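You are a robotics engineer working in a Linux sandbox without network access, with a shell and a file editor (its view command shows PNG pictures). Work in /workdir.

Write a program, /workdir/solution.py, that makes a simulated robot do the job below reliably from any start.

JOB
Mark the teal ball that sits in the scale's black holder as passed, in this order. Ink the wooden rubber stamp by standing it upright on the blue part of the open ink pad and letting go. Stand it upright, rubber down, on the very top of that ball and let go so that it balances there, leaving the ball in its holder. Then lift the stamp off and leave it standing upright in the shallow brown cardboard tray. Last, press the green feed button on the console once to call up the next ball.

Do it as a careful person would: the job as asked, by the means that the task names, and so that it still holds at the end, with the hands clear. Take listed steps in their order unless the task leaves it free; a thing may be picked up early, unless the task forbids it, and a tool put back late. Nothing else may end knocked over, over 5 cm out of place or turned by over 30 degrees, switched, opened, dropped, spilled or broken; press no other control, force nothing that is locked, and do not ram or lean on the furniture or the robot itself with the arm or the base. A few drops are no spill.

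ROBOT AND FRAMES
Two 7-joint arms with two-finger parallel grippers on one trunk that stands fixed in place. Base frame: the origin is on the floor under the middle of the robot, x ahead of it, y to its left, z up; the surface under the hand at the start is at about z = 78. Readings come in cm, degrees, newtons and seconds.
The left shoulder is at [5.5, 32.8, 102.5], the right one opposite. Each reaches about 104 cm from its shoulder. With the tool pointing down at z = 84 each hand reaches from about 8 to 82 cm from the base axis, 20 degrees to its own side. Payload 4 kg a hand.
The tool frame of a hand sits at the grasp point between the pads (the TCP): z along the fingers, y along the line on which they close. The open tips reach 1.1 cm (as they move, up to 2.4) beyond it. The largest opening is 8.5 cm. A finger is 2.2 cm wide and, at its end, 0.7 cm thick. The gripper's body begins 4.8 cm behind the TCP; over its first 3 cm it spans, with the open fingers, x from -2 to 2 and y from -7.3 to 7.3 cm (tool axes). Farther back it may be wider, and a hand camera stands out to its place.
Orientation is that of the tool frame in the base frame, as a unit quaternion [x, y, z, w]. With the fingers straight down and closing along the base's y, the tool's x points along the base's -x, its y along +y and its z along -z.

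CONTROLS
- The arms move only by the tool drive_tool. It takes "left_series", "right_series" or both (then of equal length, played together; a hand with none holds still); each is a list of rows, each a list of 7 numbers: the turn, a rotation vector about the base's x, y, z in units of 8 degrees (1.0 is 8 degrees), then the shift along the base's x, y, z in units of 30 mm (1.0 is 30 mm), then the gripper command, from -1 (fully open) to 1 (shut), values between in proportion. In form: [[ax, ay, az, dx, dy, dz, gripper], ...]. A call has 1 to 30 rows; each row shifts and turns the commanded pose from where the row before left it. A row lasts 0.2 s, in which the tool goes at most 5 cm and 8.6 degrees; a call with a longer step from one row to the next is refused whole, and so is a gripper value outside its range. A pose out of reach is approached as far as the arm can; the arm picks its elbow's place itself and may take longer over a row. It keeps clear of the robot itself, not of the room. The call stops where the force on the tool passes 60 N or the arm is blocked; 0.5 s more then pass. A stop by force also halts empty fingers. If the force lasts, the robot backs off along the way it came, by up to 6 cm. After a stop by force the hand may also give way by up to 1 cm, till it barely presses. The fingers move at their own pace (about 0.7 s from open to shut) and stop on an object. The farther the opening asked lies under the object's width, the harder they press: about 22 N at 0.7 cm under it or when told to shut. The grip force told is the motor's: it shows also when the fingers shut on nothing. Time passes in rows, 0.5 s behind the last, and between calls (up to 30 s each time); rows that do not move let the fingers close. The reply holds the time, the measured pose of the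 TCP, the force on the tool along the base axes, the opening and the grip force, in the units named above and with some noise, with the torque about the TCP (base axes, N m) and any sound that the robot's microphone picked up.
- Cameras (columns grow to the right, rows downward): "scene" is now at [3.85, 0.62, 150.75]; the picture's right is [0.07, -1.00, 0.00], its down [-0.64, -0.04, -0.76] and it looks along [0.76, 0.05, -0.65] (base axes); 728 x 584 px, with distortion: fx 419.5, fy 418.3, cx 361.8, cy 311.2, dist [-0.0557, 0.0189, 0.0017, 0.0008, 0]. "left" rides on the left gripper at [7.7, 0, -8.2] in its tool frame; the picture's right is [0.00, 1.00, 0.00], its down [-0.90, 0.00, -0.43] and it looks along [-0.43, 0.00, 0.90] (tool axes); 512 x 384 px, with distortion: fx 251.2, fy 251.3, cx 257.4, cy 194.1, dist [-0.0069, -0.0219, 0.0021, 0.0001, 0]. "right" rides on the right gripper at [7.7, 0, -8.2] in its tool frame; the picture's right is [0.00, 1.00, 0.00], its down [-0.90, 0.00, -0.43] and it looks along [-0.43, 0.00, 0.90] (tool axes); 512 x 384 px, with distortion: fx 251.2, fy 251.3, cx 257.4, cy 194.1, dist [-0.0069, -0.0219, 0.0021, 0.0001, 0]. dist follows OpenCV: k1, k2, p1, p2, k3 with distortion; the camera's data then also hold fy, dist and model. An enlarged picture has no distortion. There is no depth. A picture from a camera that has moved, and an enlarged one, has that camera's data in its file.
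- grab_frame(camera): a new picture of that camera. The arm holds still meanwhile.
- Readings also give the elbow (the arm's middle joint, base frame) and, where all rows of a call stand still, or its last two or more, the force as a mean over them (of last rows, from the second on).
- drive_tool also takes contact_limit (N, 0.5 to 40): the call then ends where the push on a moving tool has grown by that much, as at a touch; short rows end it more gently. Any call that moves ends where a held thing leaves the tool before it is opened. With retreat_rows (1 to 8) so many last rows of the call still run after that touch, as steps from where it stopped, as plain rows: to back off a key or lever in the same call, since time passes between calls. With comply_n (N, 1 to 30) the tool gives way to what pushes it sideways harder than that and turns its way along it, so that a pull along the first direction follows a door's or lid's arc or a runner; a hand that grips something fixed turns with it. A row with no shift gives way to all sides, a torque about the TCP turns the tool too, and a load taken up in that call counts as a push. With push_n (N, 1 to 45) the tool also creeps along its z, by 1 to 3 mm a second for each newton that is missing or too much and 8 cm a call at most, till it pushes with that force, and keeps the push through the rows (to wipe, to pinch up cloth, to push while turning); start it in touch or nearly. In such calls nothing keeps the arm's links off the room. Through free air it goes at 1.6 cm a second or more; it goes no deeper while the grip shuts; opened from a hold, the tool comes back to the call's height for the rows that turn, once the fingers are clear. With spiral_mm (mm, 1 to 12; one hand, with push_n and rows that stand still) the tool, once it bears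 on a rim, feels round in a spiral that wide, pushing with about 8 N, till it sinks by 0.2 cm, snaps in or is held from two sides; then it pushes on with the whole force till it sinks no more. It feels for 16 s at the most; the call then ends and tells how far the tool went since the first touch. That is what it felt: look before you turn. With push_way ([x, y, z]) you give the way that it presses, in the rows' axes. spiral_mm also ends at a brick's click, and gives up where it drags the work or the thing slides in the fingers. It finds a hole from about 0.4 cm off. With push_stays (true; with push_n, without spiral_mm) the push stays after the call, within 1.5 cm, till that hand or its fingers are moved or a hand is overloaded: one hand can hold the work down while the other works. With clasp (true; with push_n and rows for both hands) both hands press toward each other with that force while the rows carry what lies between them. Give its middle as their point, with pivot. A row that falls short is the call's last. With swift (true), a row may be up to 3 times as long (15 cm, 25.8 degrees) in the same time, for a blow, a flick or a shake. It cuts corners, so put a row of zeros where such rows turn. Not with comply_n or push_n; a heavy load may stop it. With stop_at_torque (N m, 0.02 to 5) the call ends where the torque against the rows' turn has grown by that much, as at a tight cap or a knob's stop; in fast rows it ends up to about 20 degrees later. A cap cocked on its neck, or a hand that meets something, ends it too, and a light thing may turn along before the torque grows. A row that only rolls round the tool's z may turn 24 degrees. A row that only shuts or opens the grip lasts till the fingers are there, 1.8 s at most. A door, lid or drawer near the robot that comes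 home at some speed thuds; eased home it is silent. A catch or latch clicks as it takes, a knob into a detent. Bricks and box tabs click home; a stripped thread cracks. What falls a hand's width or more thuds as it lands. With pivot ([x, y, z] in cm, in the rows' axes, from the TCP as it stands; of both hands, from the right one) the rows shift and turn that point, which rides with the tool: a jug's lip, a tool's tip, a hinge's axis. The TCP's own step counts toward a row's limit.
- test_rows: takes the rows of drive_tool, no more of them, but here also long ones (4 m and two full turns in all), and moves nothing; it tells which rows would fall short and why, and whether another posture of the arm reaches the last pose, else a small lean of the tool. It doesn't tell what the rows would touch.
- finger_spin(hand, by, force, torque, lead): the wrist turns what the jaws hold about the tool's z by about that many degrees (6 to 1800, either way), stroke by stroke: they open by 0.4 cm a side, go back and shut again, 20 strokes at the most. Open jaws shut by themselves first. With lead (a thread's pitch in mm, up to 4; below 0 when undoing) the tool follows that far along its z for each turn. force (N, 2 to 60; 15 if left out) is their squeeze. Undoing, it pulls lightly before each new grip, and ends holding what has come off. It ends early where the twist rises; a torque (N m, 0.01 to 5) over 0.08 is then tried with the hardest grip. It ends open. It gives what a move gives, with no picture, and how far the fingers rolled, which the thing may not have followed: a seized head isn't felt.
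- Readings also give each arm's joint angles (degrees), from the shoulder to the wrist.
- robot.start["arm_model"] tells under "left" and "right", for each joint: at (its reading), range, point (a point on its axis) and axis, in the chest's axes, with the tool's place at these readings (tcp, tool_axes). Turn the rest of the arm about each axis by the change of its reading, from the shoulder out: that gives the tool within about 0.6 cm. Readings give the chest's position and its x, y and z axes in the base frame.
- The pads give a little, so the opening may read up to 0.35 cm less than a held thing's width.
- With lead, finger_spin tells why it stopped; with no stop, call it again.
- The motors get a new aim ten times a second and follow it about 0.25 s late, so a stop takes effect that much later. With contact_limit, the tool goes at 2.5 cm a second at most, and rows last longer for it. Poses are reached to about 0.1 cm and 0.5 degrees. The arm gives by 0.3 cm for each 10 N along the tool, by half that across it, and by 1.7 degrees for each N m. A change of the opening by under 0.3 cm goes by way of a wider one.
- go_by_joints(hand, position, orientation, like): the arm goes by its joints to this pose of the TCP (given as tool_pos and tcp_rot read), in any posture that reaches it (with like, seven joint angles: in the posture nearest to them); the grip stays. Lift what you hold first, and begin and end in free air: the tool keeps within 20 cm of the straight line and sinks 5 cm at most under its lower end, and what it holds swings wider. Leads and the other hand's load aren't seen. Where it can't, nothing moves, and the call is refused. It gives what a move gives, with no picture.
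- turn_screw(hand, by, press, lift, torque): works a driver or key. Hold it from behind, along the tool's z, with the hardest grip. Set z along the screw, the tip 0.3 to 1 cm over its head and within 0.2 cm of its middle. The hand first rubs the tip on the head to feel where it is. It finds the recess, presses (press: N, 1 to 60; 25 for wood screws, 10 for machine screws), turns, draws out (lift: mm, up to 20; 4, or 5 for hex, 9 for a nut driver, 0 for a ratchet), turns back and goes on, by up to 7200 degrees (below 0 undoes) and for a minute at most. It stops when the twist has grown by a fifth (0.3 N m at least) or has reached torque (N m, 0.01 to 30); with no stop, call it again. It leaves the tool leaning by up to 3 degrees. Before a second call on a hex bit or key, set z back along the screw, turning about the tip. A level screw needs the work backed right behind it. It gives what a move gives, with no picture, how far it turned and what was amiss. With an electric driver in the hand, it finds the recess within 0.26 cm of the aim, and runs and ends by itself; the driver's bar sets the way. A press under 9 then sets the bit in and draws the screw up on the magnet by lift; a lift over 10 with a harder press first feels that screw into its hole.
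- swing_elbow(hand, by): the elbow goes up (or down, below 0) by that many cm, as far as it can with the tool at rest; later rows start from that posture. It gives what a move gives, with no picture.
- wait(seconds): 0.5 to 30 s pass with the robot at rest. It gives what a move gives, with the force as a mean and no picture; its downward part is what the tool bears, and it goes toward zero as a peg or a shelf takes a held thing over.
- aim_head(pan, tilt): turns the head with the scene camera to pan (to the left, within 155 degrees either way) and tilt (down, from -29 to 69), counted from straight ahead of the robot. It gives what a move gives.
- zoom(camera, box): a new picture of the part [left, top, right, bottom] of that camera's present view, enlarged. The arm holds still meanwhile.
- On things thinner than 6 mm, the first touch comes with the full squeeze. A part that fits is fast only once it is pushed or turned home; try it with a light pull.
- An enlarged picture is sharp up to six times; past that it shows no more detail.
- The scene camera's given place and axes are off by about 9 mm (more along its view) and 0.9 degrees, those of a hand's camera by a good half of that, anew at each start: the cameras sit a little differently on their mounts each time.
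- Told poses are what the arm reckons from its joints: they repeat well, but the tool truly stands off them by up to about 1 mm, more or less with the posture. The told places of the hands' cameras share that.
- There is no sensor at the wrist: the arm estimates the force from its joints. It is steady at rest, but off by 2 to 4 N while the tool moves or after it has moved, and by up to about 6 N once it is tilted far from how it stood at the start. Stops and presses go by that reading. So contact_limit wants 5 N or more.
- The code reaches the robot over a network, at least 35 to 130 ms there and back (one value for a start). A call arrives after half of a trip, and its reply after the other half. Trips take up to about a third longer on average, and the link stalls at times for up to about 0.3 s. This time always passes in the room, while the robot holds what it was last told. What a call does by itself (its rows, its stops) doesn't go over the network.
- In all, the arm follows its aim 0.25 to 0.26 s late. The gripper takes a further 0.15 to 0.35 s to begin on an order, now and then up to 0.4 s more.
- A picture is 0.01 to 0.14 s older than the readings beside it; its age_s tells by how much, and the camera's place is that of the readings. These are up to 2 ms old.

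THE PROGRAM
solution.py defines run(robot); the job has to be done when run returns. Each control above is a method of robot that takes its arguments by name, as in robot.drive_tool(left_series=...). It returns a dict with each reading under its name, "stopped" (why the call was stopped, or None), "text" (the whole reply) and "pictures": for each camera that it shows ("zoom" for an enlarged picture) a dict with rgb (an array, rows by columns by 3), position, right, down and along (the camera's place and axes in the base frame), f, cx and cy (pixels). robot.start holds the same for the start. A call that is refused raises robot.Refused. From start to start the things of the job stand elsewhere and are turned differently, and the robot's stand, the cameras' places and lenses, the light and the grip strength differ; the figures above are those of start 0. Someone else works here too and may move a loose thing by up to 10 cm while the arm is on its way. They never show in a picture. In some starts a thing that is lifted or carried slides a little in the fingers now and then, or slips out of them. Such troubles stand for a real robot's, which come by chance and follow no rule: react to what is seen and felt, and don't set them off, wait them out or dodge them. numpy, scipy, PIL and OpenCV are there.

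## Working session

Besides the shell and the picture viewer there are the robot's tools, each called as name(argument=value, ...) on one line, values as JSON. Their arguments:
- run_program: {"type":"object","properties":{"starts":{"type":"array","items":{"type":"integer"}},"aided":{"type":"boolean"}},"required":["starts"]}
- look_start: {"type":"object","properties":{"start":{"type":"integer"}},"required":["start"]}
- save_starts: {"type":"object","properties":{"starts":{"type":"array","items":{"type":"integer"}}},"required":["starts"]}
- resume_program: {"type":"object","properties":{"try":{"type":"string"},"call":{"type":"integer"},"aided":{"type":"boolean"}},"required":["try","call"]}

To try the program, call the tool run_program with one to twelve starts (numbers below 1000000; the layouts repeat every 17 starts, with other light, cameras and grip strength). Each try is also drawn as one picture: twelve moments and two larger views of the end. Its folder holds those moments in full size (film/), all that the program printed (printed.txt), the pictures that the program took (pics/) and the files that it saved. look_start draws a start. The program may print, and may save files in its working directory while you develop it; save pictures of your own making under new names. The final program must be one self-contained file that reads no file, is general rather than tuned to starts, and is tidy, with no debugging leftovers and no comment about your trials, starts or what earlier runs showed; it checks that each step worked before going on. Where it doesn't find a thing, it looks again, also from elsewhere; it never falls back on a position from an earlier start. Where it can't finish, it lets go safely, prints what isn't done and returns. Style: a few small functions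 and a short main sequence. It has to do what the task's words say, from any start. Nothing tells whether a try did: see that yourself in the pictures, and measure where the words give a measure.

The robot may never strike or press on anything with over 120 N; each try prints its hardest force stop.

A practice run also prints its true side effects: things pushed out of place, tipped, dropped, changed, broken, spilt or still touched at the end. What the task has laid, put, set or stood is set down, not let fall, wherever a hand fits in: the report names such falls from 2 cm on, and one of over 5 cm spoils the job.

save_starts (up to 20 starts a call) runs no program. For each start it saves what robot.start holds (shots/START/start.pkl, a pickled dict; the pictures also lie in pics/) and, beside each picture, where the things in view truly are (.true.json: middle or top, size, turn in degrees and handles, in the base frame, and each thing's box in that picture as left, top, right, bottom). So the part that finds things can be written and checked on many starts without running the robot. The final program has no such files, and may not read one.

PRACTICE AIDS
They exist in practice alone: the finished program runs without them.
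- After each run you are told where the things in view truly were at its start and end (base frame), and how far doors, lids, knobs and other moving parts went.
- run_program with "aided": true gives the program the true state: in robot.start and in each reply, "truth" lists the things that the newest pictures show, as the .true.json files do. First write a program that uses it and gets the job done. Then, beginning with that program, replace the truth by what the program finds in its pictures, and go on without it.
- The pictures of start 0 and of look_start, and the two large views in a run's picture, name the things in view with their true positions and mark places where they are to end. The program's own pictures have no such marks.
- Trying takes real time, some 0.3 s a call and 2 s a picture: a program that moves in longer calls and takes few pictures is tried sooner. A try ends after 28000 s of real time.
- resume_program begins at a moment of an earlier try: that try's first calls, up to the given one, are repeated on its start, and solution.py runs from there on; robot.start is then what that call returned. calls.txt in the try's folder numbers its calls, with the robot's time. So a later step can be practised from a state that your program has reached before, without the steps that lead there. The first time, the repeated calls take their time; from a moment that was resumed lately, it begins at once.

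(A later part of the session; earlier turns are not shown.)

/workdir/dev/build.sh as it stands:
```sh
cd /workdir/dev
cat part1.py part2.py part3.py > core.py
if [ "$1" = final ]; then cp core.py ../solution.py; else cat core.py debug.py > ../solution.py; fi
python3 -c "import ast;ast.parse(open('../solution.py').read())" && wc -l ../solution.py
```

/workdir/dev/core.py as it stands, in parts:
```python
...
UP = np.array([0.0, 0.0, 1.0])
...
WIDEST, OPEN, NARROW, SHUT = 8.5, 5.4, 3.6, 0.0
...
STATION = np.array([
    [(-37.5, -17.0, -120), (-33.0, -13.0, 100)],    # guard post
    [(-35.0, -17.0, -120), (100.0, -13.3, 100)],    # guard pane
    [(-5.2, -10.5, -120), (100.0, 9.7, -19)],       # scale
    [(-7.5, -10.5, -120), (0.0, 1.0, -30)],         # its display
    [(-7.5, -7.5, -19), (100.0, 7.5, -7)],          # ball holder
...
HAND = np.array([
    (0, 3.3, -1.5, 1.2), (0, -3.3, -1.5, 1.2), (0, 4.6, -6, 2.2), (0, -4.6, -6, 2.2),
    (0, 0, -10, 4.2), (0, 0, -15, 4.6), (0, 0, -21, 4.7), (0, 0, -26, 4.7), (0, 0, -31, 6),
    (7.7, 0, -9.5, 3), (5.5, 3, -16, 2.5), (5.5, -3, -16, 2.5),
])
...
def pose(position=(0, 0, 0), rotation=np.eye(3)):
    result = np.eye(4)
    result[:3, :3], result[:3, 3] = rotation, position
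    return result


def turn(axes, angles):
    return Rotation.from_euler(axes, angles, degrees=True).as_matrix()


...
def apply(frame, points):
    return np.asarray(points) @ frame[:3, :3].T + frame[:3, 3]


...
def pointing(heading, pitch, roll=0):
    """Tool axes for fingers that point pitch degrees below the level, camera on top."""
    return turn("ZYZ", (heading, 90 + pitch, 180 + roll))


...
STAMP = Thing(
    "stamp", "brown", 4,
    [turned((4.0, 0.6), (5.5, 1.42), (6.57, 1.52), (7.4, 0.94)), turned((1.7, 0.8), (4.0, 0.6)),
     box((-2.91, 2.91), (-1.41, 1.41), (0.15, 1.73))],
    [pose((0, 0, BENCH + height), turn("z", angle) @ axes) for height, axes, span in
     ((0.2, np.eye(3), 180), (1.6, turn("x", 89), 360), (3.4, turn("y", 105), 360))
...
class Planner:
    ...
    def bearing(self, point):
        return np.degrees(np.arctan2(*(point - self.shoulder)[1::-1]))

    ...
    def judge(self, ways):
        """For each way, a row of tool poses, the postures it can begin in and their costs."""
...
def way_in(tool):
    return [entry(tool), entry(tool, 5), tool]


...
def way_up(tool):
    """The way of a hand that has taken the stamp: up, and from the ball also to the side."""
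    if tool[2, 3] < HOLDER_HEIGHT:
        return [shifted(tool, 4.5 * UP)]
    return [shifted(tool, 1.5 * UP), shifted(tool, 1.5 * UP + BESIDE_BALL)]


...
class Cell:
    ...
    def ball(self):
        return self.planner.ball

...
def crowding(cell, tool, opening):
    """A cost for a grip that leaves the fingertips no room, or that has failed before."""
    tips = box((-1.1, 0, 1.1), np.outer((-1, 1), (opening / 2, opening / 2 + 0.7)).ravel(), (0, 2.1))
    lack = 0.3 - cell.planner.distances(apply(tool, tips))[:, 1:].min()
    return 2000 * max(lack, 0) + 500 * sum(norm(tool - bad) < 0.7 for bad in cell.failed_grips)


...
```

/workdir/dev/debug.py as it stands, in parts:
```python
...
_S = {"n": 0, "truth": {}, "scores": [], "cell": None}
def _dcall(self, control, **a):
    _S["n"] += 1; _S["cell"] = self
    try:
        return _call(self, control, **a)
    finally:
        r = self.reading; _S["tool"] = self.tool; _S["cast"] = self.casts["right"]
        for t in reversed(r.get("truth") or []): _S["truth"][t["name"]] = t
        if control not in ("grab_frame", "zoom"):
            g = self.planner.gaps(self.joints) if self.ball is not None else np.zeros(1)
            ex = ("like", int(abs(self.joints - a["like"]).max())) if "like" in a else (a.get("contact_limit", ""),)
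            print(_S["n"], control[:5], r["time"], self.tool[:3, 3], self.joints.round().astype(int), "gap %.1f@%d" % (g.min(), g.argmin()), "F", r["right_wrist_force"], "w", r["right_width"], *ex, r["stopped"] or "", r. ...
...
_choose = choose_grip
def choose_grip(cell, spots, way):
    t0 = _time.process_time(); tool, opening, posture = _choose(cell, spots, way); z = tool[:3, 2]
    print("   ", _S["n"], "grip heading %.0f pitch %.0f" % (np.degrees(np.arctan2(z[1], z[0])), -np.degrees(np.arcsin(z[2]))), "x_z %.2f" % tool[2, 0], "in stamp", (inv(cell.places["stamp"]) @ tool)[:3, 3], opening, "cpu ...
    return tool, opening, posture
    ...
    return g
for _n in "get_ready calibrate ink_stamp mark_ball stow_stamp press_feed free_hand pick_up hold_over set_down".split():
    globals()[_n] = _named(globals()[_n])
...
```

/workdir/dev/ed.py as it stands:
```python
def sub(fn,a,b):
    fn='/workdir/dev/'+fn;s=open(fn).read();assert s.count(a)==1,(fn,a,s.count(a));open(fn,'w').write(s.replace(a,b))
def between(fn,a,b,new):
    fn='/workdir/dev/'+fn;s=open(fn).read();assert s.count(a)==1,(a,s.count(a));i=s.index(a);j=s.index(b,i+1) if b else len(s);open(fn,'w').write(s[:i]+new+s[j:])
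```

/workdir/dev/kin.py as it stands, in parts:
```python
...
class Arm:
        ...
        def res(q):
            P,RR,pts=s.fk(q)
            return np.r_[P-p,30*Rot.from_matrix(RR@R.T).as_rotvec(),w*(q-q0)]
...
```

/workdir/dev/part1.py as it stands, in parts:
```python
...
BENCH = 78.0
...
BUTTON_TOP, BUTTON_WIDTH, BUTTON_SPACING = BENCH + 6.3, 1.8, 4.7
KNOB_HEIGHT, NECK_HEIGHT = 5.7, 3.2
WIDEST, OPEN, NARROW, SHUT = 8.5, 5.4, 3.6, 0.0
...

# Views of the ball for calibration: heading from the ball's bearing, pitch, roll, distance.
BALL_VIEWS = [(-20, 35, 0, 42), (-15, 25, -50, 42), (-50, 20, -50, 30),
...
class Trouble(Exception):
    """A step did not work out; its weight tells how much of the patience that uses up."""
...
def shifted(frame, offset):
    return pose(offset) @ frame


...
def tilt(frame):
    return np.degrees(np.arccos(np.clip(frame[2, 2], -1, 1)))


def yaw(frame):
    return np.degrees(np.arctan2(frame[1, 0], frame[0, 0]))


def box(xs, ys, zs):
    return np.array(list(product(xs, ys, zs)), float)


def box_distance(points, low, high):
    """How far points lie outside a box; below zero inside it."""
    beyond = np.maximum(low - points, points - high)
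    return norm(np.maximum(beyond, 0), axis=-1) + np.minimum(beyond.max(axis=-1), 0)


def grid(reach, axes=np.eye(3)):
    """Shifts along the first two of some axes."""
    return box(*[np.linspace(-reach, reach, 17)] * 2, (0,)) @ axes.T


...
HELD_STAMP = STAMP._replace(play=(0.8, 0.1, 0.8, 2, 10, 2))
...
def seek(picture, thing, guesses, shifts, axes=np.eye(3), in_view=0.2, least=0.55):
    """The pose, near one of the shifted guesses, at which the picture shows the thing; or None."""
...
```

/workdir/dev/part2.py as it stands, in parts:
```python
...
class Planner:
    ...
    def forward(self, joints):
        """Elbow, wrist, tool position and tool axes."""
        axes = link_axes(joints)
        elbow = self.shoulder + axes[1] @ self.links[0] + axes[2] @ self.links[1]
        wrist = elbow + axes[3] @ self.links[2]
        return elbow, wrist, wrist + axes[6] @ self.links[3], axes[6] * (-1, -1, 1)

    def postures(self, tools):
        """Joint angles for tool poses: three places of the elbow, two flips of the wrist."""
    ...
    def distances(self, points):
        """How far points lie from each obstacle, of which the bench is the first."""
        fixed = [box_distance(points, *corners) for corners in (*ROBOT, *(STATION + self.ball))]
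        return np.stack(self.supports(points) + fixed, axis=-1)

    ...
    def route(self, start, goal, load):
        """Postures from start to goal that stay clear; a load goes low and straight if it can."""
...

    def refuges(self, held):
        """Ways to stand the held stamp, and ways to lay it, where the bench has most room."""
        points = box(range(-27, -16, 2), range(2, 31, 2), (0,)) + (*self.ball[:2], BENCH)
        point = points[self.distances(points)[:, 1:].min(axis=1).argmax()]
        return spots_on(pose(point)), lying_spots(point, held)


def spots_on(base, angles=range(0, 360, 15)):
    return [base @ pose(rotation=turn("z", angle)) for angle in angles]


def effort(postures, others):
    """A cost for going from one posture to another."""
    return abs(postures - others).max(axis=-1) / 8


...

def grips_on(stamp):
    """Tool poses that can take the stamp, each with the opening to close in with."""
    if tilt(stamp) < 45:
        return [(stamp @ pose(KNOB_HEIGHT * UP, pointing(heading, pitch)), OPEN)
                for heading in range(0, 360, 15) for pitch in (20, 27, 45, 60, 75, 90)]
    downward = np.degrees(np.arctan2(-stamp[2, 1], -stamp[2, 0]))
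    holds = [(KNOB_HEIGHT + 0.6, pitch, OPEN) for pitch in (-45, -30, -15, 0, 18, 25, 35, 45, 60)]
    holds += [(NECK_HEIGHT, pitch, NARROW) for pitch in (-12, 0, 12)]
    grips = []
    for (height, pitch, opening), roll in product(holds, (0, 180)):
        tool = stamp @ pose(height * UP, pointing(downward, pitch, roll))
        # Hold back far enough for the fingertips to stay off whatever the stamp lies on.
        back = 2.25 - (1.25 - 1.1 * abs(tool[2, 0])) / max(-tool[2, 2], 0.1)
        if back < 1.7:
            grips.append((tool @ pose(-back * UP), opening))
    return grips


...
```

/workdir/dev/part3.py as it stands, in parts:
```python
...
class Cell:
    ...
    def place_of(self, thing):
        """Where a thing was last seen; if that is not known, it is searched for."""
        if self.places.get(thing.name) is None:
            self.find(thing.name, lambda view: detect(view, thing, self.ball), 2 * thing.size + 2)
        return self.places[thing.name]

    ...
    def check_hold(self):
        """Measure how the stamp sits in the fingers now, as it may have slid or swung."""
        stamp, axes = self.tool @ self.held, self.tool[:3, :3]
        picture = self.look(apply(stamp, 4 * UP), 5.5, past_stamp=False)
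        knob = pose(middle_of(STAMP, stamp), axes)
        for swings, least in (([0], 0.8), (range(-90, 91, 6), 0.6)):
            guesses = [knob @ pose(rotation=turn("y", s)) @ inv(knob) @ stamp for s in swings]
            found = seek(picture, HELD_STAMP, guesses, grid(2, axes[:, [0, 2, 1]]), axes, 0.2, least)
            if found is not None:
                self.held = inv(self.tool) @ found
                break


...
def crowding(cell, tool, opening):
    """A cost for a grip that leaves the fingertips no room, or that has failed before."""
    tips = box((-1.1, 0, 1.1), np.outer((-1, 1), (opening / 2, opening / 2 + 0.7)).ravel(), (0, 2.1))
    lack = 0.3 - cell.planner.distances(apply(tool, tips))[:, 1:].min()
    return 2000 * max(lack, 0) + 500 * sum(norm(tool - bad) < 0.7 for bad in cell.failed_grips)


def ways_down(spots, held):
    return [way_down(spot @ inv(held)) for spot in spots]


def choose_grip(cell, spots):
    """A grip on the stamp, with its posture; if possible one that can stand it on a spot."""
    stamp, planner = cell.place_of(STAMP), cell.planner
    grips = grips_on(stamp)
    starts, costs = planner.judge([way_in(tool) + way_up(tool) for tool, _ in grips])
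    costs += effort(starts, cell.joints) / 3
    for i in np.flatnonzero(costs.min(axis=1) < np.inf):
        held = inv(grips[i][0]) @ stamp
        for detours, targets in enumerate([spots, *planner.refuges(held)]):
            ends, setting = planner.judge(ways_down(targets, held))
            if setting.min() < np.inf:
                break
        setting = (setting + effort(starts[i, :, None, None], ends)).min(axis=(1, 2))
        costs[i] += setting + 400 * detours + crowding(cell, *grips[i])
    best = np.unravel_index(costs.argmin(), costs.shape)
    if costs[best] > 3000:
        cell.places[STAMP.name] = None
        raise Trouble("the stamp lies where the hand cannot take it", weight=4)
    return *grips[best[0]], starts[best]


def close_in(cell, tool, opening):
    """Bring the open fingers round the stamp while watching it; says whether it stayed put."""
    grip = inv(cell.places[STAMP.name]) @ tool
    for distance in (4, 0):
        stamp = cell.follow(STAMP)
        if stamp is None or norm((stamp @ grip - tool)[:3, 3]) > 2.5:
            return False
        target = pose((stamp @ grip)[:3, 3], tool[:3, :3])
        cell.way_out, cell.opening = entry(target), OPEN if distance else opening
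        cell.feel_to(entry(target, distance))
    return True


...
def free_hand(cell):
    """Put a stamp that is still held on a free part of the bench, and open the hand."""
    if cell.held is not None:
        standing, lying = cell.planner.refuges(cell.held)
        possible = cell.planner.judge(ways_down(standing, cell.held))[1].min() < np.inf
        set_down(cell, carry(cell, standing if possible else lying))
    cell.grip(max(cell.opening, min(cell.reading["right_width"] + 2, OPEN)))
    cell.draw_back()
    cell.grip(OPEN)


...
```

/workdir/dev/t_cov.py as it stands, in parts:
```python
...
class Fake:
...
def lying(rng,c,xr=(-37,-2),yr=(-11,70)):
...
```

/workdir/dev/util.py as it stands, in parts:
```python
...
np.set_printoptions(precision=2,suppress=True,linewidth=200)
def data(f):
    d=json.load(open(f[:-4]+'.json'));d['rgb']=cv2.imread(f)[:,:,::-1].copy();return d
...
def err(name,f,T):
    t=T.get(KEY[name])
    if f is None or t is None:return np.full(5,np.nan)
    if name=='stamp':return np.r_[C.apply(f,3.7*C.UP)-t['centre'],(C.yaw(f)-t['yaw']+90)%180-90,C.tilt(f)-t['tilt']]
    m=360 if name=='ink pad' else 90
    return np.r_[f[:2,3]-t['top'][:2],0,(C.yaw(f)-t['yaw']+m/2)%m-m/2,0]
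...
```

View /workdir/dev/a.png

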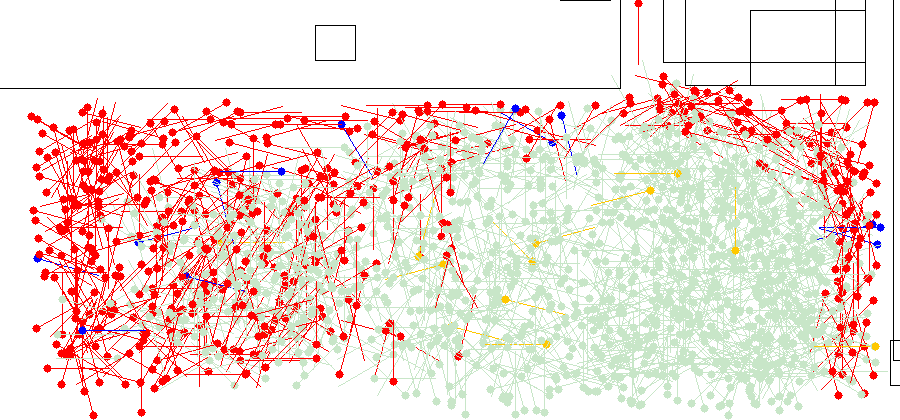

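```bash
cd /workdir/dev; cat > t_cov2.py <<'EOF'
from t_cov import *
import core
def gen(stamp,holds):
    downward = np.degrees(np.arctan2(-stamp[2, 1], -stamp[2, 0]))
    grips=[]
    for (site,skew,pitch,opening),roll in product(holds,(0,180)):
        tool = stamp @ pose(site, turn("ZX",(downward,skew))@pointing(0, pitch, roll))
        back = 2.25 - (1.25 - 1.1 * abs(tool[2, 0])) / max(-tool[2, 2], 0.1)
        if back < 1.7 and tool[2,2]<-0.35: grips.append((tool @ pose(-back * UP), opening))
    return grips
K=(0,0,6.3);Nk=(0,0,3.2)
sets={}
sets['base']=[(K,0,p,OPEN) for p in (-45,-30,-15,0,18,25,35,45,60)]+[(Nk,0,p,NARROW) for p in (-12,0,12)]
sets['pitch']=[(K,0,p,4.4) for p in (-60,-52,-45,-30,-15,0,18,25,35,45,52,60)]+[(Nk,0,p,NARROW) for p in (-20,-10,0,10,20)]
sets['skew30']=[(K,s,p,4.4) for p in (-60,-52,-45,-30,-15,0,18,25,35,45,52,60) for s in (0,-30,30)]+[(Nk,0,p,NARROW) for p in (-20,-10,0,10,20)]
sets['skew45']=[(K,s,p,4.4) for p in (-60,-52,-45,-30,-15,0,18,25,35,45,52,60) for s in (0,-22,22,-45,45)]+[(Nk,0,p,NARROW) for p in (-20,-10,0,10,20)]
sets['wing']=sets['skew30']+[((w,0,0.95),90,p,NARROW) for w in(-2.3,2.3) for p in (-52,-40,-20,0,20,40,52)]
sets['wing+len']=sets['wing']+[((0,0,0.95),0,p,7.4) for p in (-52,-40,-20,0,20)]
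def drag(c,f):
    top=apply(f,(0,0,1.0))*(1,1,0)+apply(f,STAMP.parts[-1])[:,2].max()*UP
    tools=[pose(top,pointing(c.planner.bearing(top)+h,p))@pose((1.1,0,-2.4)) for h in range(-90,91,15) for p in (15,25,35,50,65)]
    return c.planner.judge([way_in(t) for t in tools])[1].min()<np.inf
def landing(rng,c):
    pad=c.places['ink pad'][:2,3]-c.ball[:2];tray=c.places['tray'][:2,3]-c.ball[:2];b=np.array([-9,12.])
    while 1:
        u=rng.random();k=rng.random()
        if k<0.33:m=pad+(b-pad)*u;s=5+10*u
        elif k<0.55:m=b*(1+u);s=15
        else:m=tray+(b-tray)*u;s=5+10*u
        p=m+rng.normal(size=2)*s
        if p[0]<-37 or p[1]<-11 or p[0]>5:continue
        p[0]=min(p[0],-9)
        return lying(rng,c,(max(p[0]-3,-37),p[0]+2),(p[1]-3,p[1]+3))
if __name__=='__main__':
  rng=np.random.default_rng(1);N=int(sys.argv[1]);res={k:[] for k in [*sets,'drag']}
  ims={k:np.full((400,900,3),255,np.uint8) for k in res}
  for k in range(N):
    if k%10==0:c=Fake(k//10%17)
    f=c.places['stamp']=landing(rng,c);kind=3
    for name in res:
        if kind and name!='drag':
            g=gen(f,sets[name])
            costs=c.planner.judge([way_in(t)+way_up(t) for t,_ in g])[1].min(axis=1)
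            cr=np.array([crowding(c,*x) for x,k in zip(g,costs) if k<np.inf])
            kind=3 if not len(cr) else 0 if cr.min()==0 else 1 if cr.min()<600 else 2
        elif kind and drag(c,f):kind=0
        res[name].append(kind)
        a,b=[(int(760-10*(q[1]-c.ball[1])),int(10-10*(q[0]-c.ball[0]))) for q in (f[:3,3],apply(f,6.3*UP))]
        col=[(200,230,200),(0,200,255),(255,0,0),(0,0,255)][kind];cv2.line(ims[name],a,b,col,1);cv2.circle(ims[name],b,4,col,-1)
  for name in res:print(name,np.bincount(res[name],minlength=4)/N)
  for im in ims.values():
    for lo,hi in STATION[:-1]:cv2.rectangle(im,(int(760-10*hi[1]),int(10-10*hi[0])),(int(760-10*lo[1]),int(10-10*lo[0])),(0,0,0))
  cv2.imwrite('a.png',np.vstack([ims['skew30'],ims['wing']]))
EOF
time timeout 500 python3 t_cov2.py 850
```

```text
base [0.68 0.02 0.01 0.3 ]
pitch [0.69 0.02 0.01 0.29]
skew30 [0.81 0.02 0.04 0.13]
skew45 [0.86 0.04 0.04 0.07]
wing [0.96 0.01 0.02 0.01]
wing+len [0.97 0.01 0.02 0.01]
drag [1. 0. 0. 0.]
real	0m40.552s
user	0m40.307s
sys	0m0.315s
```

View /workdir/dev/a.png

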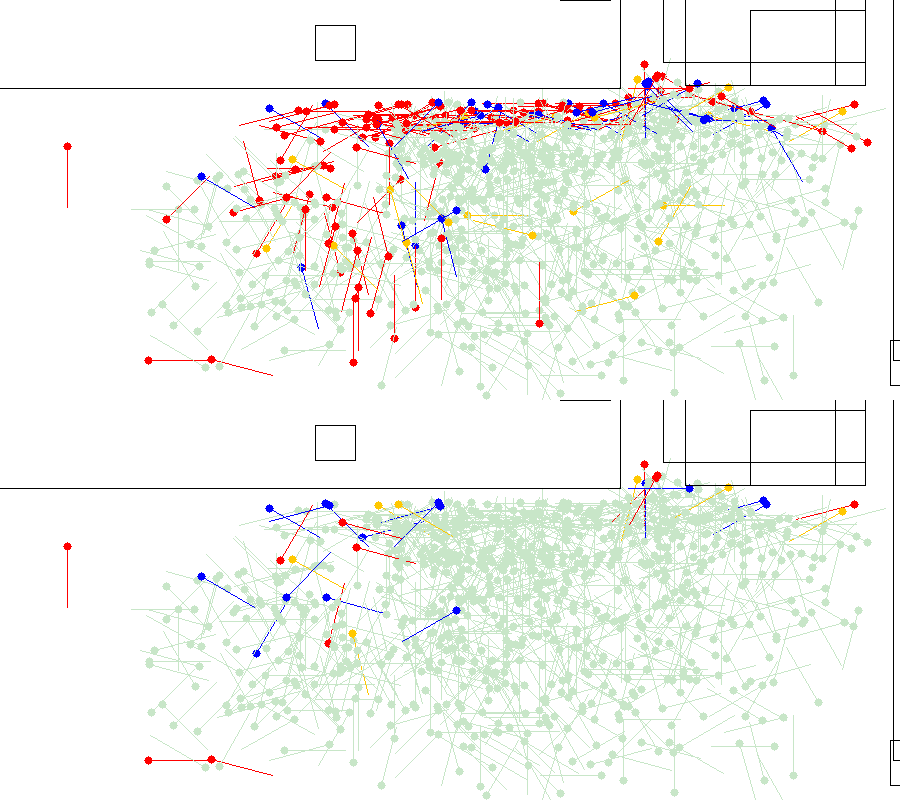

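```bash
cd /workdir/dev; cat > /tmp/e3.py <<'EOF'
import sys; sys.path.insert(0,'/workdir/dev')
from ed import *
between('part2.py','def grips_on','','''def grips_on(stamp):
    """Tool poses that can take the stamp, each with the opening to close in with."""
    if tilt(stamp) < 45:
        return [(stamp @ pose(KNOB_HEIGHT * UP, pointing(heading, pitch)), OPEN)
                for heading in range(0, 360, 15) for pitch in (20, 27, 45, 60, 75, 90)]
    downward = np.degrees(np.arctan2(-stamp[2, 1], -stamp[2, 0]))
    grips = []
    for (point, skew, lean, opening), roll in product(LYING_HOLDS, (0, 180)):
        tool = stamp @ pose(point, turn("ZX", (downward, skew)) @ pointing(0, lean, roll))
        # Hold back far enough for the fingertips to stay off whatever the stamp lies on.
        back = 2.25 - (1.25 - 1.1 * abs(tool[2, 0])) / max(-tool[2, 2], 0.1)
        tool = tool @ pose(-back * UP)
        neck = apply(inv(tool) @ stamp, 2.5 * UP)[::2]
        if back < 1.7 and (skew < 90 or box_distance(neck, (-1.1, -9), (1.1, 2.3)) > 0.9):
            grips.append((tool, opening))
    return grips
''')
between('part2.py','    def refuges','def spots_on','''    def refuges(self):
        """Ways to stand the stamp where the bench has most room, and to lay it knob to the robot."""
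        points = box(range(-27, -16, 2), range(2, 31, 2), (0,)) + (*self.ball[:2], BENCH)
        point = points[self.distances(points)[:, 1:].min(axis=1).argmax()]
        lying = [shifted(side, (point - apply(side, 3 * UP)) * (1, 1, 0))
                 for rest in STAMP.rests if rest[0, 2] < -0.6 for side in spots_on(rest, (0, 180))]
        return spots_on(pose(point)), lying


''')
sub('part1.py','KNOB_HEIGHT, NECK_HEIGHT = 5.7, 3.2','KNOB_HEIGHT = 5.7')
sub('part1.py','''# Views of the ball for''','''# Ways to take a lying stamp by its knob, its neck or an end of its block: the point on it, the
# fingers' skew and lean, and their opening.
LYING_HOLDS = [
    *product([(0, 0, 6.3)], (0, -30, 30), (-55, -45, -30, -15, 0, 18, 25, 35, 45, 55), [4.8]),
    *product([(0, 0, 3.2)], [0], (-12, 0, 12), [NARROW]),
    *product([(-2.3, 0, 1), (2.3, 0, 1)], [90], (-50, -40, -20, 0, 20, 40, 50), [NARROW]),
]

# Views of the ball for''')
between('part3.py','    tips = box','    lack =','''    tips = box((-1.1, 0, 1.1), np.linspace(-1, 1, 9) * (opening / 2 + 0.7), (0, 2.1))
''')
between('part3.py','def choose_grip','def close_in','''def choose_grip(cell, spots):
    """A grip on the stamp, with its posture; if possible one that can stand it on a spot."""
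    stamp, planner = cell.place_of(STAMP), cell.planner
    grips, aims = grips_on(stamp), [spots, *planner.refuges()]
    starts, costs = planner.judge([way_in(tool) + way_up(tool) for tool, _ in grips])
    costs += effort(starts, cell.joints) / 3
    for i in np.flatnonzero(costs.min(axis=1) < np.inf):
        held = inv(grips[i][0]) @ stamp
        for regrips, targets in enumerate(aims):
            ends, setting = planner.judge(ways_down(targets, held))
            if setting.min() < np.inf:
                break
        costs[i] += (setting + effort(starts[i, :, None, None], ends)).min(axis=(1, 2))
        costs[i] += 400 * regrips + 300 * abs(held[1, 2]) + crowding(cell, *grips[i])
    best = np.unravel_index(costs.argmin(), costs.shape)
    if costs[best] > 3000:
        cell.places[STAMP.name] = None
        raise Trouble("the stamp lies where the hand cannot take it", weight=4)
    return *grips[best[0]], starts[best]


''')
sub('part3.py','cell.planner.refuges(cell.held)','cell.planner.refuges()')
between('part3.py','        knob = pose(middle_of','            if found is not None','''        shifts = grid(2, axes[:, [0, 2, 1]])
        for swings, least in (([0], 0.8), (range(-90, 91, 6), 0.6)):
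            guesses = [self.tool @ pose(rotation=turn("y", swing)) @ self.held for swing in swings]
            found = seek(picture, HELD_STAMP, guesses, shifts, axes, least=least)
''')
EOF
python3 /tmp/e3.py; sh build.sh; cat > t_chain.py <<'EOF'
from t_cov2 import *
from collections import Counter
rng=np.random.default_rng(int(sys.argv[2]));N=int(sys.argv[1]);cnt=Counter();t0=time.time()
for k in range(N):
    if k%5==0:c=Fake(k//5%17)
    f0=c.places['stamp']=landing(rng,c);spots=spots_on(c.places['ink pad'],(0,12,-12,180,192,168)) if k%2 else spots_on(c.places['tray']);ch='';lens=[]
    for it in range(4):
        try:tool,o,q=choose_grip(c,spots)
        except Trouble:ch+='X';break
        held=inv(tool)@c.places['stamp'];ch+='w' if abs(held[1,2])>.9 else 's' if abs(held[1,2])>.2 else 'n' if o==NARROW else 'k'
        for r,t in enumerate([spots,*c.planner.refuges()]):
            P,K=c.planner.judge(ways_down(t,held))
            if K.min()<np.inf:break
        b=np.unravel_index((K+effort(P,q)).argmin(),K.shape);ch+=str(r)
        q0=c.planner.postures(way_up(tool)[-1]);q0=q0[effort(q0,q).argmin()]
        try:
            R=c.planner.route(q0,P[b],apply(held,UP));Q=np.vstack([np.linspace(a,b_,10) for a,b_ in zip([q0,*R],R)]);_,_,p,A=c.planner.forward(Q);L=p+A@apply(held,UP)-(*c.ball[:2],78)
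            lens.append((norm(np.diff(L,axis=0),axis=1).sum(),norm(L[-1]-L[0]),L[:,0].min(),L[:,2].max(),abs(P[b]-q0).max()))
        except Trouble:ch+='!'
        c.places['stamp']=t[b[0]]
        if r==0:break
    cnt[ch]+=1
    if '!' in ch or any(l[0]>l[1]+25 or l[2]<-36 for l in lens):print(k,ch,(f0[:3,3]-c.ball).round(),np.array(lens).round().tolist())
print(cnt,time.time()-t0)
EOF
timeout 550 python3 t_chain.py 85 1 & timeout 550 python3 t_chain.py 85 2 > /tmp/o2; wait; tail -1 /tmp/o2
```

```text
1147 ../solution.py
5 k0 [-20.  46. -31.] [[66.0, 24.0, -27.0, 29.0, 138.0]]
6 n1k0 [-23.  19. -30.] [[45.0, 20.0, -32.0, 17.0, 174.0], [43.0, 40.0, -22.0, 11.0, 33.0]]
9 k0 [ -9.  42. -33.] [[104.0, 26.0, -26.0, 52.0, 142.0]]
11 n1k0 [-33.  11. -32.] [[41.0, 9.0, -34.0, 13.0, 161.0], [26.0, 23.0, -27.0, 11.0, 60.0]]
18 n1k0 [-28.  11. -32.] [[43.0, 9.0, -32.0, 18.0, 169.0], [61.0, 59.0, -27.0, 12.0, 70.0]]
21 w2n0 [-12.   1. -33.] [[125.0, 14.0, -61.0, 24.0, 134.0], [23.0, 21.0, -25.0, 11.0, 104.0]]
30 w2s0 [-31.  46. -31.] [[62.0, 46.0, -38.0, 12.0, 121.0], [63.0, 56.0, -25.0, 17.0, 114.0]]
33 k0 [-16.  61. -31.] [[75.0, 43.0, -24.0, 29.0, 119.0]]
35 n2k0 [-17.  13. -31.] [[14.0, 13.0, -18.0, 8.0, 63.0], [76.0, 19.0, -47.0, 14.0, 164.0]]
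40 s1k0 [-20.  27. -31.] [[102.0, 9.0, -26.0, 44.0, 167.0], [32.0, 19.0, -23.0, 13.0, 18.0]]
43 k0 [-10.  -8. -33.] [[99.0, 27.0, -60.0, 20.0, 130.0]]
58 s2k0 [-20.   3. -32.] [[57.0, 23.0, -28.0, 12.0, 139.0], [31.0, 25.0, -28.0, 14.0, 89.0]]
64 w2k0 [-10.  22. -30.] [[61.0, 22.0, -26.0, 30.0, 118.0], [49.0, 44.0, -28.0, 13.0, 93.0]]
71 s0! [-10.   6. -33.] []
73 w2s0 [-14.  46. -32.] [[45.0, 43.0, -26.0, 11.0, 74.0], [43.0, 17.0, -32.0, 19.0, 135.0]]
77 w2k0 [-36.  46. -31.] [[20.0, 19.0, -36.0, 11.0, 56.0], [27.0, 22.0, -26.0, 12.0, 65.0]]
79 w2k0 [-35.  38. -33.] [[86.0, 14.0, -55.0, 10.0, 165.0], [38.0, 22.0, -25.0, 17.0, 139.0]]
84 n2k0 [-39.  31. -32.] [[34.0, 34.0, -38.0, 8.0, 104.0], [59.0, 54.0, -26.0, 15.0, 62.0]]
Counter({'k0': 34, 's0': 11, 'w2k0': 8, 'n1k0': 6, 'X': 4, 'n2k0': 4, 's2k0': 3, 'w2s0': 3, 'n0': 2, 'n2s0': 1, 'n2n2n2n2': 1, 'w2n0': 1, 'w2n2n2n2': 1, 's1k0': 1, 'w2s1k0': 1, 's2n1k0': 1, 'k2k0': 1, 's0!': 1, 's2s0': 1}) 107.42242431640625
Counter({'k0': 21, 's0': 9, 'n2k0': 8, 'w2k0': 6, 'X': 5, 's2s0': 5, 'w2s0': 5, 'k2k0': 4, 'n2s0': 3, 'n1k0': 3, 's2s1k0': 3, 'n0': 2, 'k2s0': 2, 'n2n1k0': 2, 's2n0': 1, 'w2n1k0': 1, 'k2n2n2n2': 1, 's2n2k0': 1, 'w2n2k0': 1, 's1k0': 1, 's2k0': 1}) 126.09578943252563
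```

```bash
cd /workdir/dev; cat > t_mk.py <<'EOF'
from t_cov2 import *
import copy
rng=np.random.default_rng(int(sys.argv[2]));N=int(sys.argv[1]);probs=[]
def add(c,tool,q,spots,tag):
    held=inv(tool)@c.places['stamp']
    for r,t in enumerate([spots,*c.planner.refuges()]):
        P,K=c.planner.judge(ways_down(t,held))
        if K.min()<np.inf:break
    b=np.unravel_index((K+effort(P,q)).argmin(),K.shape)
    q0=c.planner.postures(way_up(tool)[-1]);q0=q0[effort(q0,q).argmin()]
    probs.append((tag,copy.deepcopy(c.planner),q0,P[b],apply(held,UP)));c.places['stamp']=t[b[0]];c.joints=P[b];return r
for k in range(N):
    c=Fake(k%17);pad=spots_on(c.places['ink pad'],(0,12,-12,180,192,168));tray=spots_on(c.places['tray'])
    if k<17 and sys.argv[2]=='1':
        t=c.T['rubber stamp'];c.places['stamp']=pose((*t['centre'][:2],78.1),turn('z',t['yaw']));out=[]
        for tag,s in(('pad',pad),('ball',spots_on(pose(c.ball+11*UP))),('tray',tray)):
            tool,o,q=choose_grip(c,s);out.append((add(c,tool,q,s,tag),round(np.degrees(np.arctan2(tool[1,2],tool[0,2]))),round(-np.degrees(np.arcsin(tool[2,2])))))
        print(k,out)
    c.places['stamp']=landing(rng,c);spots=pad if k%2 else tray
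    for it in range(2):
        try:tool,o,q=choose_grip(c,spots)
        except Trouble:break
        if add(c,tool,q,spots,'rec')==0:break
pickle.dump(probs,open(f'/tmp/probs{sys.argv[2]}.pk','wb'))
EOF
timeout 550 python3 t_mk.py 34 1 & timeout 550 python3 t_mk.py 68 2; wait
```

```text
0 [(0, -65, 60), (0, -44, 27), (0, -15, 27)]
1 [(0, 25, 90), (0, -13, 27), (0, -15, 27)]
2 [(0, 140, 75), (0, -10, 27), (0, -30, 27)]
3 [(0, -69, 60), (0, -51, 27), (0, -30, 27)]
4 [(0, -54, 60), (0, -26, 27), (0, -30, 27)]
5 [(0, -42, 60), (0, -5, 27), (0, -30, 27)]
6 [(0, -25, 75), (0, -26, 27), (0, -30, 27)]
7 [(0, -40, 60), (0, -12, 27), (0, -15, 27)]
8 [(0, 40, 90), (0, -13, 27), (0, -15, 27)]
9 [(0, -68, 27), (0, -25, 27), (0, -15, 27)]
10 [(0, -22, 75), (0, -52, 27), (0, -15, 27)]
11 [(0, -64, 45), (0, -56, 20), (0, -15, 27)]
12 [(0, 59, 90), (0, -25, 27), (0, -30, 27)]
13 [(0, -55, 60), (0, -35, 27), (0, -15, 27)]
14 [(0, 6, 90), (0, -45, 27), (0, -15, 27)]
15 [(0, -88, 45), (0, -55, 20), (0, -30, 27)]
16 [(0, -61, 60), (0, -35, 27), (0, -15, 27)]
```

```bash
cd /workdir/dev; cat > t_route.py <<'EOF'
from t_cov import *
probs=pickle.load(open('/tmp/probs1.pk','rb'))+pickle.load(open('/tmp/probs2.pk','rb'))
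def route2(self,start,goal,load,W=3,NS=150,spreads=(30,30,20,20,10,10,5,5,2,2,0),two=False):
    spheres = HAND if load is None else np.vstack([HAND, (*load, 2)])
    shares = np.linspace(0, 1, 25)[:, None]
    straight = start + shares * (goal - start)
    bulge = np.minimum(1, np.minimum(shares, 1 - shares) * 3)
    first, last = self.gaps(straight[[0, -1]], spheres) - 0.3
    enough = np.r_[13 if load is None else 3, np.full(len(first) - 1, 4 if load is None else 3)]
    wanted = np.minimum(np.minimum(first + 15 * shares, last + 15 * (1 - shares)), enough)
    detours = np.zeros((1,7))
    for spread in spreads:
        routes = np.clip(straight + detours[:, None] * bulge, *self.limits)
        gaps = self.gaps(routes, spheres)
        costs = np.maximum(wanted - gaps, 0).max(axis=-1).sum(axis=-1) + norm(detours, axis=1) / 10
        if load is not None:
            costs += norm(np.diff(self.forward(routes)[2],axis=1),axis=2).sum(axis=1)/W
        best = costs.argmin()
        steps = self.random.normal(size=(NS, 7)) * (self.random.random((NS, 7)) < 0.5)
        steps *= self.random.random((NS, 1))
        detours = detours[best] + spread * np.vstack([np.zeros(7), steps])
    if (gaps[best] < np.minimum(wanted - 1.5, wanted / 2)).any():
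        raise Trouble("there is no clear way for the arm")
    return routes[best, [8, 16, 24] if norm(detours[best]) > 2 else [24]]
def ev(name,f):
    R={};t0=time.time()
    for tag,pl,q0,q1,load in probs[:int(sys.argv[1])]:
        try:W=f(pl,q0,q1,load)
        except Trouble:R.setdefault(tag,[]).append([np.nan]*6);continue
        Q=np.vstack([np.linspace(a,b_,10) for a,b_ in zip([q0,*W],W)]);_,_,p,A=pl.forward(Q);L=p+A@load-(*pl.ball[:2],78)
        R.setdefault(tag,[]).append([norm(np.diff(p,axis=0),axis=1).sum(),norm(p[-1]-p[0]),min(0,L[:,0].min()-min(-33,L[0,0])),L[:,2].max(),len(W),pl.gaps(Q,np.vstack([HAND,(*load,2)])).min()])
    print(name,'%.0f s'%(time.time()-t0))
    for tag,v in R.items():v=np.array(v);print('  ',tag,len(v),'fail',np.isnan(v[:,0]).sum(),'mean',np.nanmean(v,axis=0),'worst excess',np.sort(np.nan_to_num(v[:,0]-v[:,1]))[-6:].round(),'mingap %.1f'%np.nanmin(v[:,5]))
if __name__=='__main__':
    for a in sys.argv[2:]: ev(a,eval(a))
EOF
timeout 560 python3 t_route.py 400 Planner.route "lambda *a:route2(*a,W=1)" > /tmp/o1 & timeout 560 python3 t_route.py 400 route2; wait; cat /tmp/o1
```

```text
route2 238 s
   pad 17 fail 0 mean [18.43 18.09  0.    6.9   1.    2.95] worst excess [0. 0. 0. 1. 1. 1.] mingap 2.0
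   ball 17 fail 0 mean [46.02 44.88  0.   48.5   1.47  3.45] worst excess [1. 1. 1. 1. 1. 2.] mingap 3.0
   tray 17 fail 0 mean [61.97 59.98  0.   48.5   3.    3.5 ] worst excess [2. 2. 2. 2. 2. 2.] mingap 3.5
   rec 159 fail 0 mean [30.7  25.15  0.    9.22  2.66  2.64] worst excess [28. 29. 29. 30. 34. 53.] mingap -1.2
Planner.route 93 s
   pad 17 fail 0 mean [20.55 18.09  0.   10.36  3.    3.5 ] worst excess [3. 3. 3. 3. 3. 4.] mingap 3.5
   ball 17 fail 0 mean [45.21 44.88  0.   48.5   3.    3.5 ] worst excess [0. 0. 0. 0. 0. 2.] mingap 3.5
   tray 17 fail 0 mean [61.2  59.98  0.   48.5   3.    3.5 ] worst excess [1. 1. 1. 2. 2. 2.] mingap 3.5
   rec 159 fail 0 mean [36.3  25.15 -0.42 13.52  2.87  2.97] worst excess [41. 41. 51. 56. 66. 72.] mingap -1.2
lambda *a:route2(*a,W=1) 239 s
   pad 17 fail 0 mean [18.36 18.09  0.    6.91  1.12  2.95] worst excess [0. 0. 0. 0. 1. 1.] mingap 2.0
   ball 17 fail 0 mean [45.17 44.88  0.   48.5   3.    3.45] worst excess [0. 0. 0. 0. 0. 0.] mingap 3.0
   tray 17 fail 0 mean [60.88 59.98  0.   48.5   3.    3.5 ] worst excess [1. 1. 1. 1. 1. 1.] mingap 3.5
   rec 159 fail 0 mean [30.1  25.15  0.    9.05  2.75  2.64] worst excess [24. 26. 26. 29. 32. 53.] mingap -1.2
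```

```bash
cd /workdir/dev; cat > /tmp/e4.py <<'EOF'
import sys; sys.path.insert(0,'/workdir/dev')
from ed import *
between('part2.py','    def straightening','    def refuges','''    def route(self, start, goal, load):
        """Postures from start to goal that stay clear; a load goes the shortest way it can."""
        spheres = HAND if load is None else np.vstack([HAND, (*load, 2)])
        shares = np.linspace(0, 1, 31)[:, None]
        straight = start + shares * (goal - start)
        bulge = np.minimum(1, np.minimum(shares, 1 - shares) * 3)
        first, last = self.gaps(straight[[0, -1]], spheres) - 0.3
        enough = np.r_[13 if load is None else 3, np.full(len(first) - 1, 4 if load is None else 3)]
        wanted = np.minimum(np.minimum(first + 15 * shares, last + 15 * (1 - shares)), enough)
        detours = np.zeros((1, 7))
        for spread in (30, 30, 20, 20, 10, 10, 5, 5, 2, 0):
            routes = np.clip(straight + detours[:, None] * bulge, *self.limits)
            gaps = self.gaps(routes, spheres)
            costs = np.maximum(wanted - gaps, 0).max(axis=-1).sum(axis=-1)
            costs += norm(detours, axis=1) / 10
            if load is not None:
                legs = np.diff(self.forward(routes)[2], axis=1)
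                costs += (norm(legs, axis=2).sum(axis=1) - norm(legs.sum(axis=1), axis=1)) / 3
            best = costs.argmin()
            if costs[best] < 0.5:
                break
            steps = self.random.normal(size=(120, 7)) * (self.random.random((120, 7)) < 0.5)
            steps *= self.random.random((120, 1))
            detours = detours[best] + spread * np.vstack([np.zeros(7), steps])
        if (gaps[best] < np.minimum(wanted - 1.5, wanted / 2)).any():
            raise Trouble("there is no clear way for the arm")
        return routes[best, [10, 20, 30] if norm(detours[best]) > 2 else [30]]

''')
EOF
python3 /tmp/e4.py; sh build.sh; cat > t_ref.py <<'EOF'
from t_cov import *
for n in range(int(sys.argv[1]),17,2):
    c=Fake(n);st,ly=c.planner.refuges();out=''
    pad=spots_on(c.places['ink pad'],(0,12,-12,180,192,168))
    for f in ly[::2]:
        c.places['stamp']=f
        try:tool,o,q=choose_grip(c,pad)
        except Trouble:out+=' X';continue
        held=inv(tool)@f;out+=' '+('w' if abs(held[1,2])>.9 else 's' if abs(held[1,2])>.2 else 'n' if o==NARROW else 'k')
        for r,t in enumerate([pad,st,ly]):
            if c.planner.judge(ways_down(t,held))[1].min()<np.inf:break
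        out+=str(r)
    print('%2d'%n,(st[0][:2,3]-c.ball[:2]).round(),out)
print([round(np.degrees(np.arctan2(f[1,2],f[0,2]))) for f in ly[::2]])
EOF
timeout 500 python3 t_ref.py 0 > /tmp/o1 & timeout 500 python3 t_ref.py 1; wait; cat /tmp/o1
```

```text
1144 ../solution.py
 1 [-17.   2.]  k0 k0 k0 k0 s0 s0 n1 k0 k0 k0 k0 s0 s0 k2
 3 [-27.   2.]  k0 k0 k0 s0 k1 n1 n1 k0 k0 k0 k0 k0 k0 n2
 5 [-27.   4.]  k0 k0 k0 k0 k0 k0 k0 k0 k0 k0 s0 n1 n1 n2
 7 [-19.   2.]  k0 k0 k0 k0 s0 s0 n1 k0 k0 k0 s0 s0 n2 n2
 9 [-23.  24.]  k0 k0 k0 k0 k0 k0 k0 s0 k0 k0 k0 k0 k0 k0
11 [-17.  24.]  k0 k0 k0 k0 k0 k0 k0 k1 s0 s0 s0 s0 s0 s0
13 [-23.   4.]  k0 k0 k0 k0 k0 k0 n0 k0 k0 k0 k0 k0 k0 k0
15 [-27.  28.]  k0 k0 k0 k0 k0 k0 k0 k0 n0 k0 k0 k0 k0 k0
[135, 150, 165, 180, -165, -150, -135, 135, 150, 165, 180, -165, -150, -135]
 0 [-23.   2.]  k0 k0 k0 k0 k0 k0 s0 k0 k0 k0 k0 k0 k0 s0
 2 [-27.   4.]  k0 k0 k0 k0 n0 k0 n0 k0 k0 s0 s0 n2 n2 n2
 4 [-27.   2.]  k0 k0 k0 k0 k0 k0 s0 k0 k0 k0 n0 k0 k0 n2
 6 [-19.   2.]  k0 k0 k0 k0 k1 n1 n1 k0 k0 k0 k0 k0 k0 n2
 8 [-17.  20.]  n2 n2 n2 s1 k0 k0 s0 n0 n2 n2 n0 k0 k0 n0
10 [-27.   2.]  k0 k0 k0 k0 k0 k0 k0 k0 k0 k0 s0 s1 k1 s1
12 [-27.   6.]  k0 k0 k0 k0 s0 k1 n1 k0 k0 k0 k0 k0 k0 k0
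14 [-27.   2.]  k0 k0 k0 k0 k0 k0 n0 k0 k0 k0 k0 k0 k0 s0
16 [-27.   2.]  k0 k0 k0 k0 k0 n0 k0 k0 k0 k0 s0 s0 k1 s1
[135, 150, 165, 180, -165, -150, -135, 135, 150, 165, 180, -165, -150, -135]
```

```bash
cd /workdir/dev; cat > /tmp/e5.py <<'EOF'
import sys; sys.path.insert(0,'/workdir/dev')
from ed import *
between('part2.py','    def refuges','def spots_on','''    def refuges(self):
        """Ways to stand the stamp where there is most room, and to lay it ready for raising."""
        points = box(range(-27, -16, 2), range(4, 31, 2), (0,)) + (*self.ball[:2], BENCH)
        point = points[self.distances(points)[:, 1:].min(axis=1).argmax()]
        lying = [shifted(side, (point - apply(side, 3 * UP)) * (1, 1, 0))
                 for rest in STAMP.rests if tilt(rest) > 45 for side in spots_on(rest, (0, 180))]
        raising = [pose(apply(side, 6.5 * UP) + UP, pointing(heading_of(side) + 180, 58, 180))
                   for side in lying]
        costs = self.judge([way_in(tool) for tool in raising])[1].min(axis=1)
        return spots_on(pose(point)), [lying[i] for i in costs.argsort()[:28]]


''')
sub('part1.py','''def yaw(frame):
    return np.degrees(np.arctan2(frame[1, 0], frame[0, 0]))
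''','''def heading_of(frame):
    return np.degrees(np.arctan2(frame[1, 2], frame[0, 2]))
''')
sub('debug.py','def _dcall','def yaw(frame): return np.degrees(np.arctan2(frame[1, 0], frame[0, 0]))\ndef _dcall')
sub('debug.py','def choose_grip(cell, spots, way):','def choose_grip(cell, spots):')
sub('debug.py','_choose(cell, spots, way)','_choose(cell, spots)')
sub('debug.py','hold_over set_down','carry set_down')
sub('util.py','C.yaw(f)-t[\'yaw\']+90','yaw(f)-t[\'yaw\']+90')
sub('util.py','C.yaw(f)','yaw(f)')
sub('util.py','def data(f)','def yaw(frame): return np.degrees(np.arctan2(frame[1, 0], frame[0, 0]))\ndef data(f)')
EOF
python3 /tmp/e5.py; sh build.sh; grep -n "yaw" part*.py; sed -i "s/if '!' in ch or/if '!' in ch or 'X' in ch or len(ch)>6 or/" t_chain.py;  timeout 570 python3 t_chain.py 85 1 & timeout 570 python3 t_chain.py 85 2 > /tmp/o2; wait; cat /tmp/o2
```

```text
1148 ../solution.py
0 n2k0 [-16.  19. -33.] [[48.0, 18.0, -21.0, 15.0, 129.0], [51.0, 49.0, -27.0, 10.0, 71.0]]
5 k0 [-20.  46. -31.] [[53.0, 24.0, -33.0, 18.0, 138.0]]
11 n1k0 [-33.  11. -32.] [[35.0, 9.0, -32.0, 8.0, 161.0], [23.0, 23.0, -27.0, 7.0, 60.0]]
14 X [-13.   3. -33.] []
21 w2!k0 [-12.   1. -33.] [[35.0, 20.0, -27.0, 8.0, 127.0]]
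35 n2k0! [-17.  13. -31.] [[12.0, 11.0, -16.0, 8.0, 63.0]]
37 w2s0 [-28.  31. -32.] [[31.0, 30.0, -27.0, 8.0, 107.0], [57.0, 17.0, -26.0, 18.0, 162.0]]
40 s1k0 [-20.  27. -31.] [[77.0, 9.0, -21.0, 33.0, 167.0], [21.0, 19.0, -23.0, 9.0, 18.0]]
43 k0! [-10.  -8. -33.] []
50 X [-15.  37. -32.] []
54 X [-13.  34. -32.] []
63 X [-23.  57. -31.] []
71 s0! [-10.   6. -33.] []
77 w2k0 [-36.  46. -31.] [[18.0, 18.0, -36.0, 9.0, 17.0], [25.0, 23.0, -27.0, 8.0, 123.0]]
79 s2k0 [-35.  38. -33.] [[34.0, 12.0, -38.0, 10.0, 146.0], [26.0, 23.0, -28.0, 8.0, 96.0]]
84 n2k0 [-39.  31. -32.] [[32.0, 32.0, -38.0, 8.0, 57.0], [55.0, 53.0, -27.0, 9.0, 119.0]]
Counter({'k0': 33, 's0': 11, 'w2k0': 10, 'n1k0': 6, 'n2k0': 5, 's2k0': 5, 'X': 4, 'w2s0': 3, 'n0': 2, 'w2!k0': 1, 'n2k0!': 1, 's1k0': 1, 'k0!': 1, 'k2k0': 1, 's0!': 1}) 172.08973741531372
2 X [-13.  40. -33.] []
3 X [-15.  40. -33.] []
6 w2k0 [-22.  -4. -33.] [[50.0, 8.0, -25.0, 12.0, 177.0], [42.0, 40.0, -22.0, 10.0, 125.0]]
13 X [-13.  39. -33.] []
22 X [ -8.  41. -33.] []
34 X [-29.  48. -33.] []
41 k2n2n2n2 [-15.  33. -33.] [[17.0, 16.0, -18.0, 9.0, 59.0], [1.0, 1.0, -18.0, 6.0, 16.0], [1.0, 1.0, -18.0, 6.0, 18.0], [0.0, 0.0, -18.0, 6.0, 0.0]]
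44 w2!k0 [-11.   2. -33.] [[28.0, 18.0, -24.0, 15.0, 103.0]]
58 X [-15. -10. -32.] []
77 k2k0 [-17.   2. -33.] [[29.0, 27.0, -25.0, 8.0, 116.0], [53.0, 20.0, -25.0, 17.0, 170.0]]
79 n2k0 [-24.  30. -33.] [[5.0, 4.0, -25.0, 6.0, 75.0], [49.0, 20.0, -25.0, 15.0, 170.0]]
82 X [-11.  15. -32.] []
83 k0 [-19.  40. -32.] [[55.0, 18.0, -25.0, 17.0, 188.0]]
84 X [-11.  -1. -32.] []
Counter({'k0': 21, 'n2k0': 12, 'w2k0': 9, 's0': 9, 'X': 8, 'k2k0': 5, 's2k0': 4, 'w2s0': 3, 'n1k0': 3, 'n0': 2, 's2s0': 2, 'k2s0': 1, 'n2s0': 1, 'k2n2n2n2': 1, 's1k0': 1, 'w2!k0': 1, 'k2k1k0': 1, 'w2k1k0': 1}) 184.09310483932495
```

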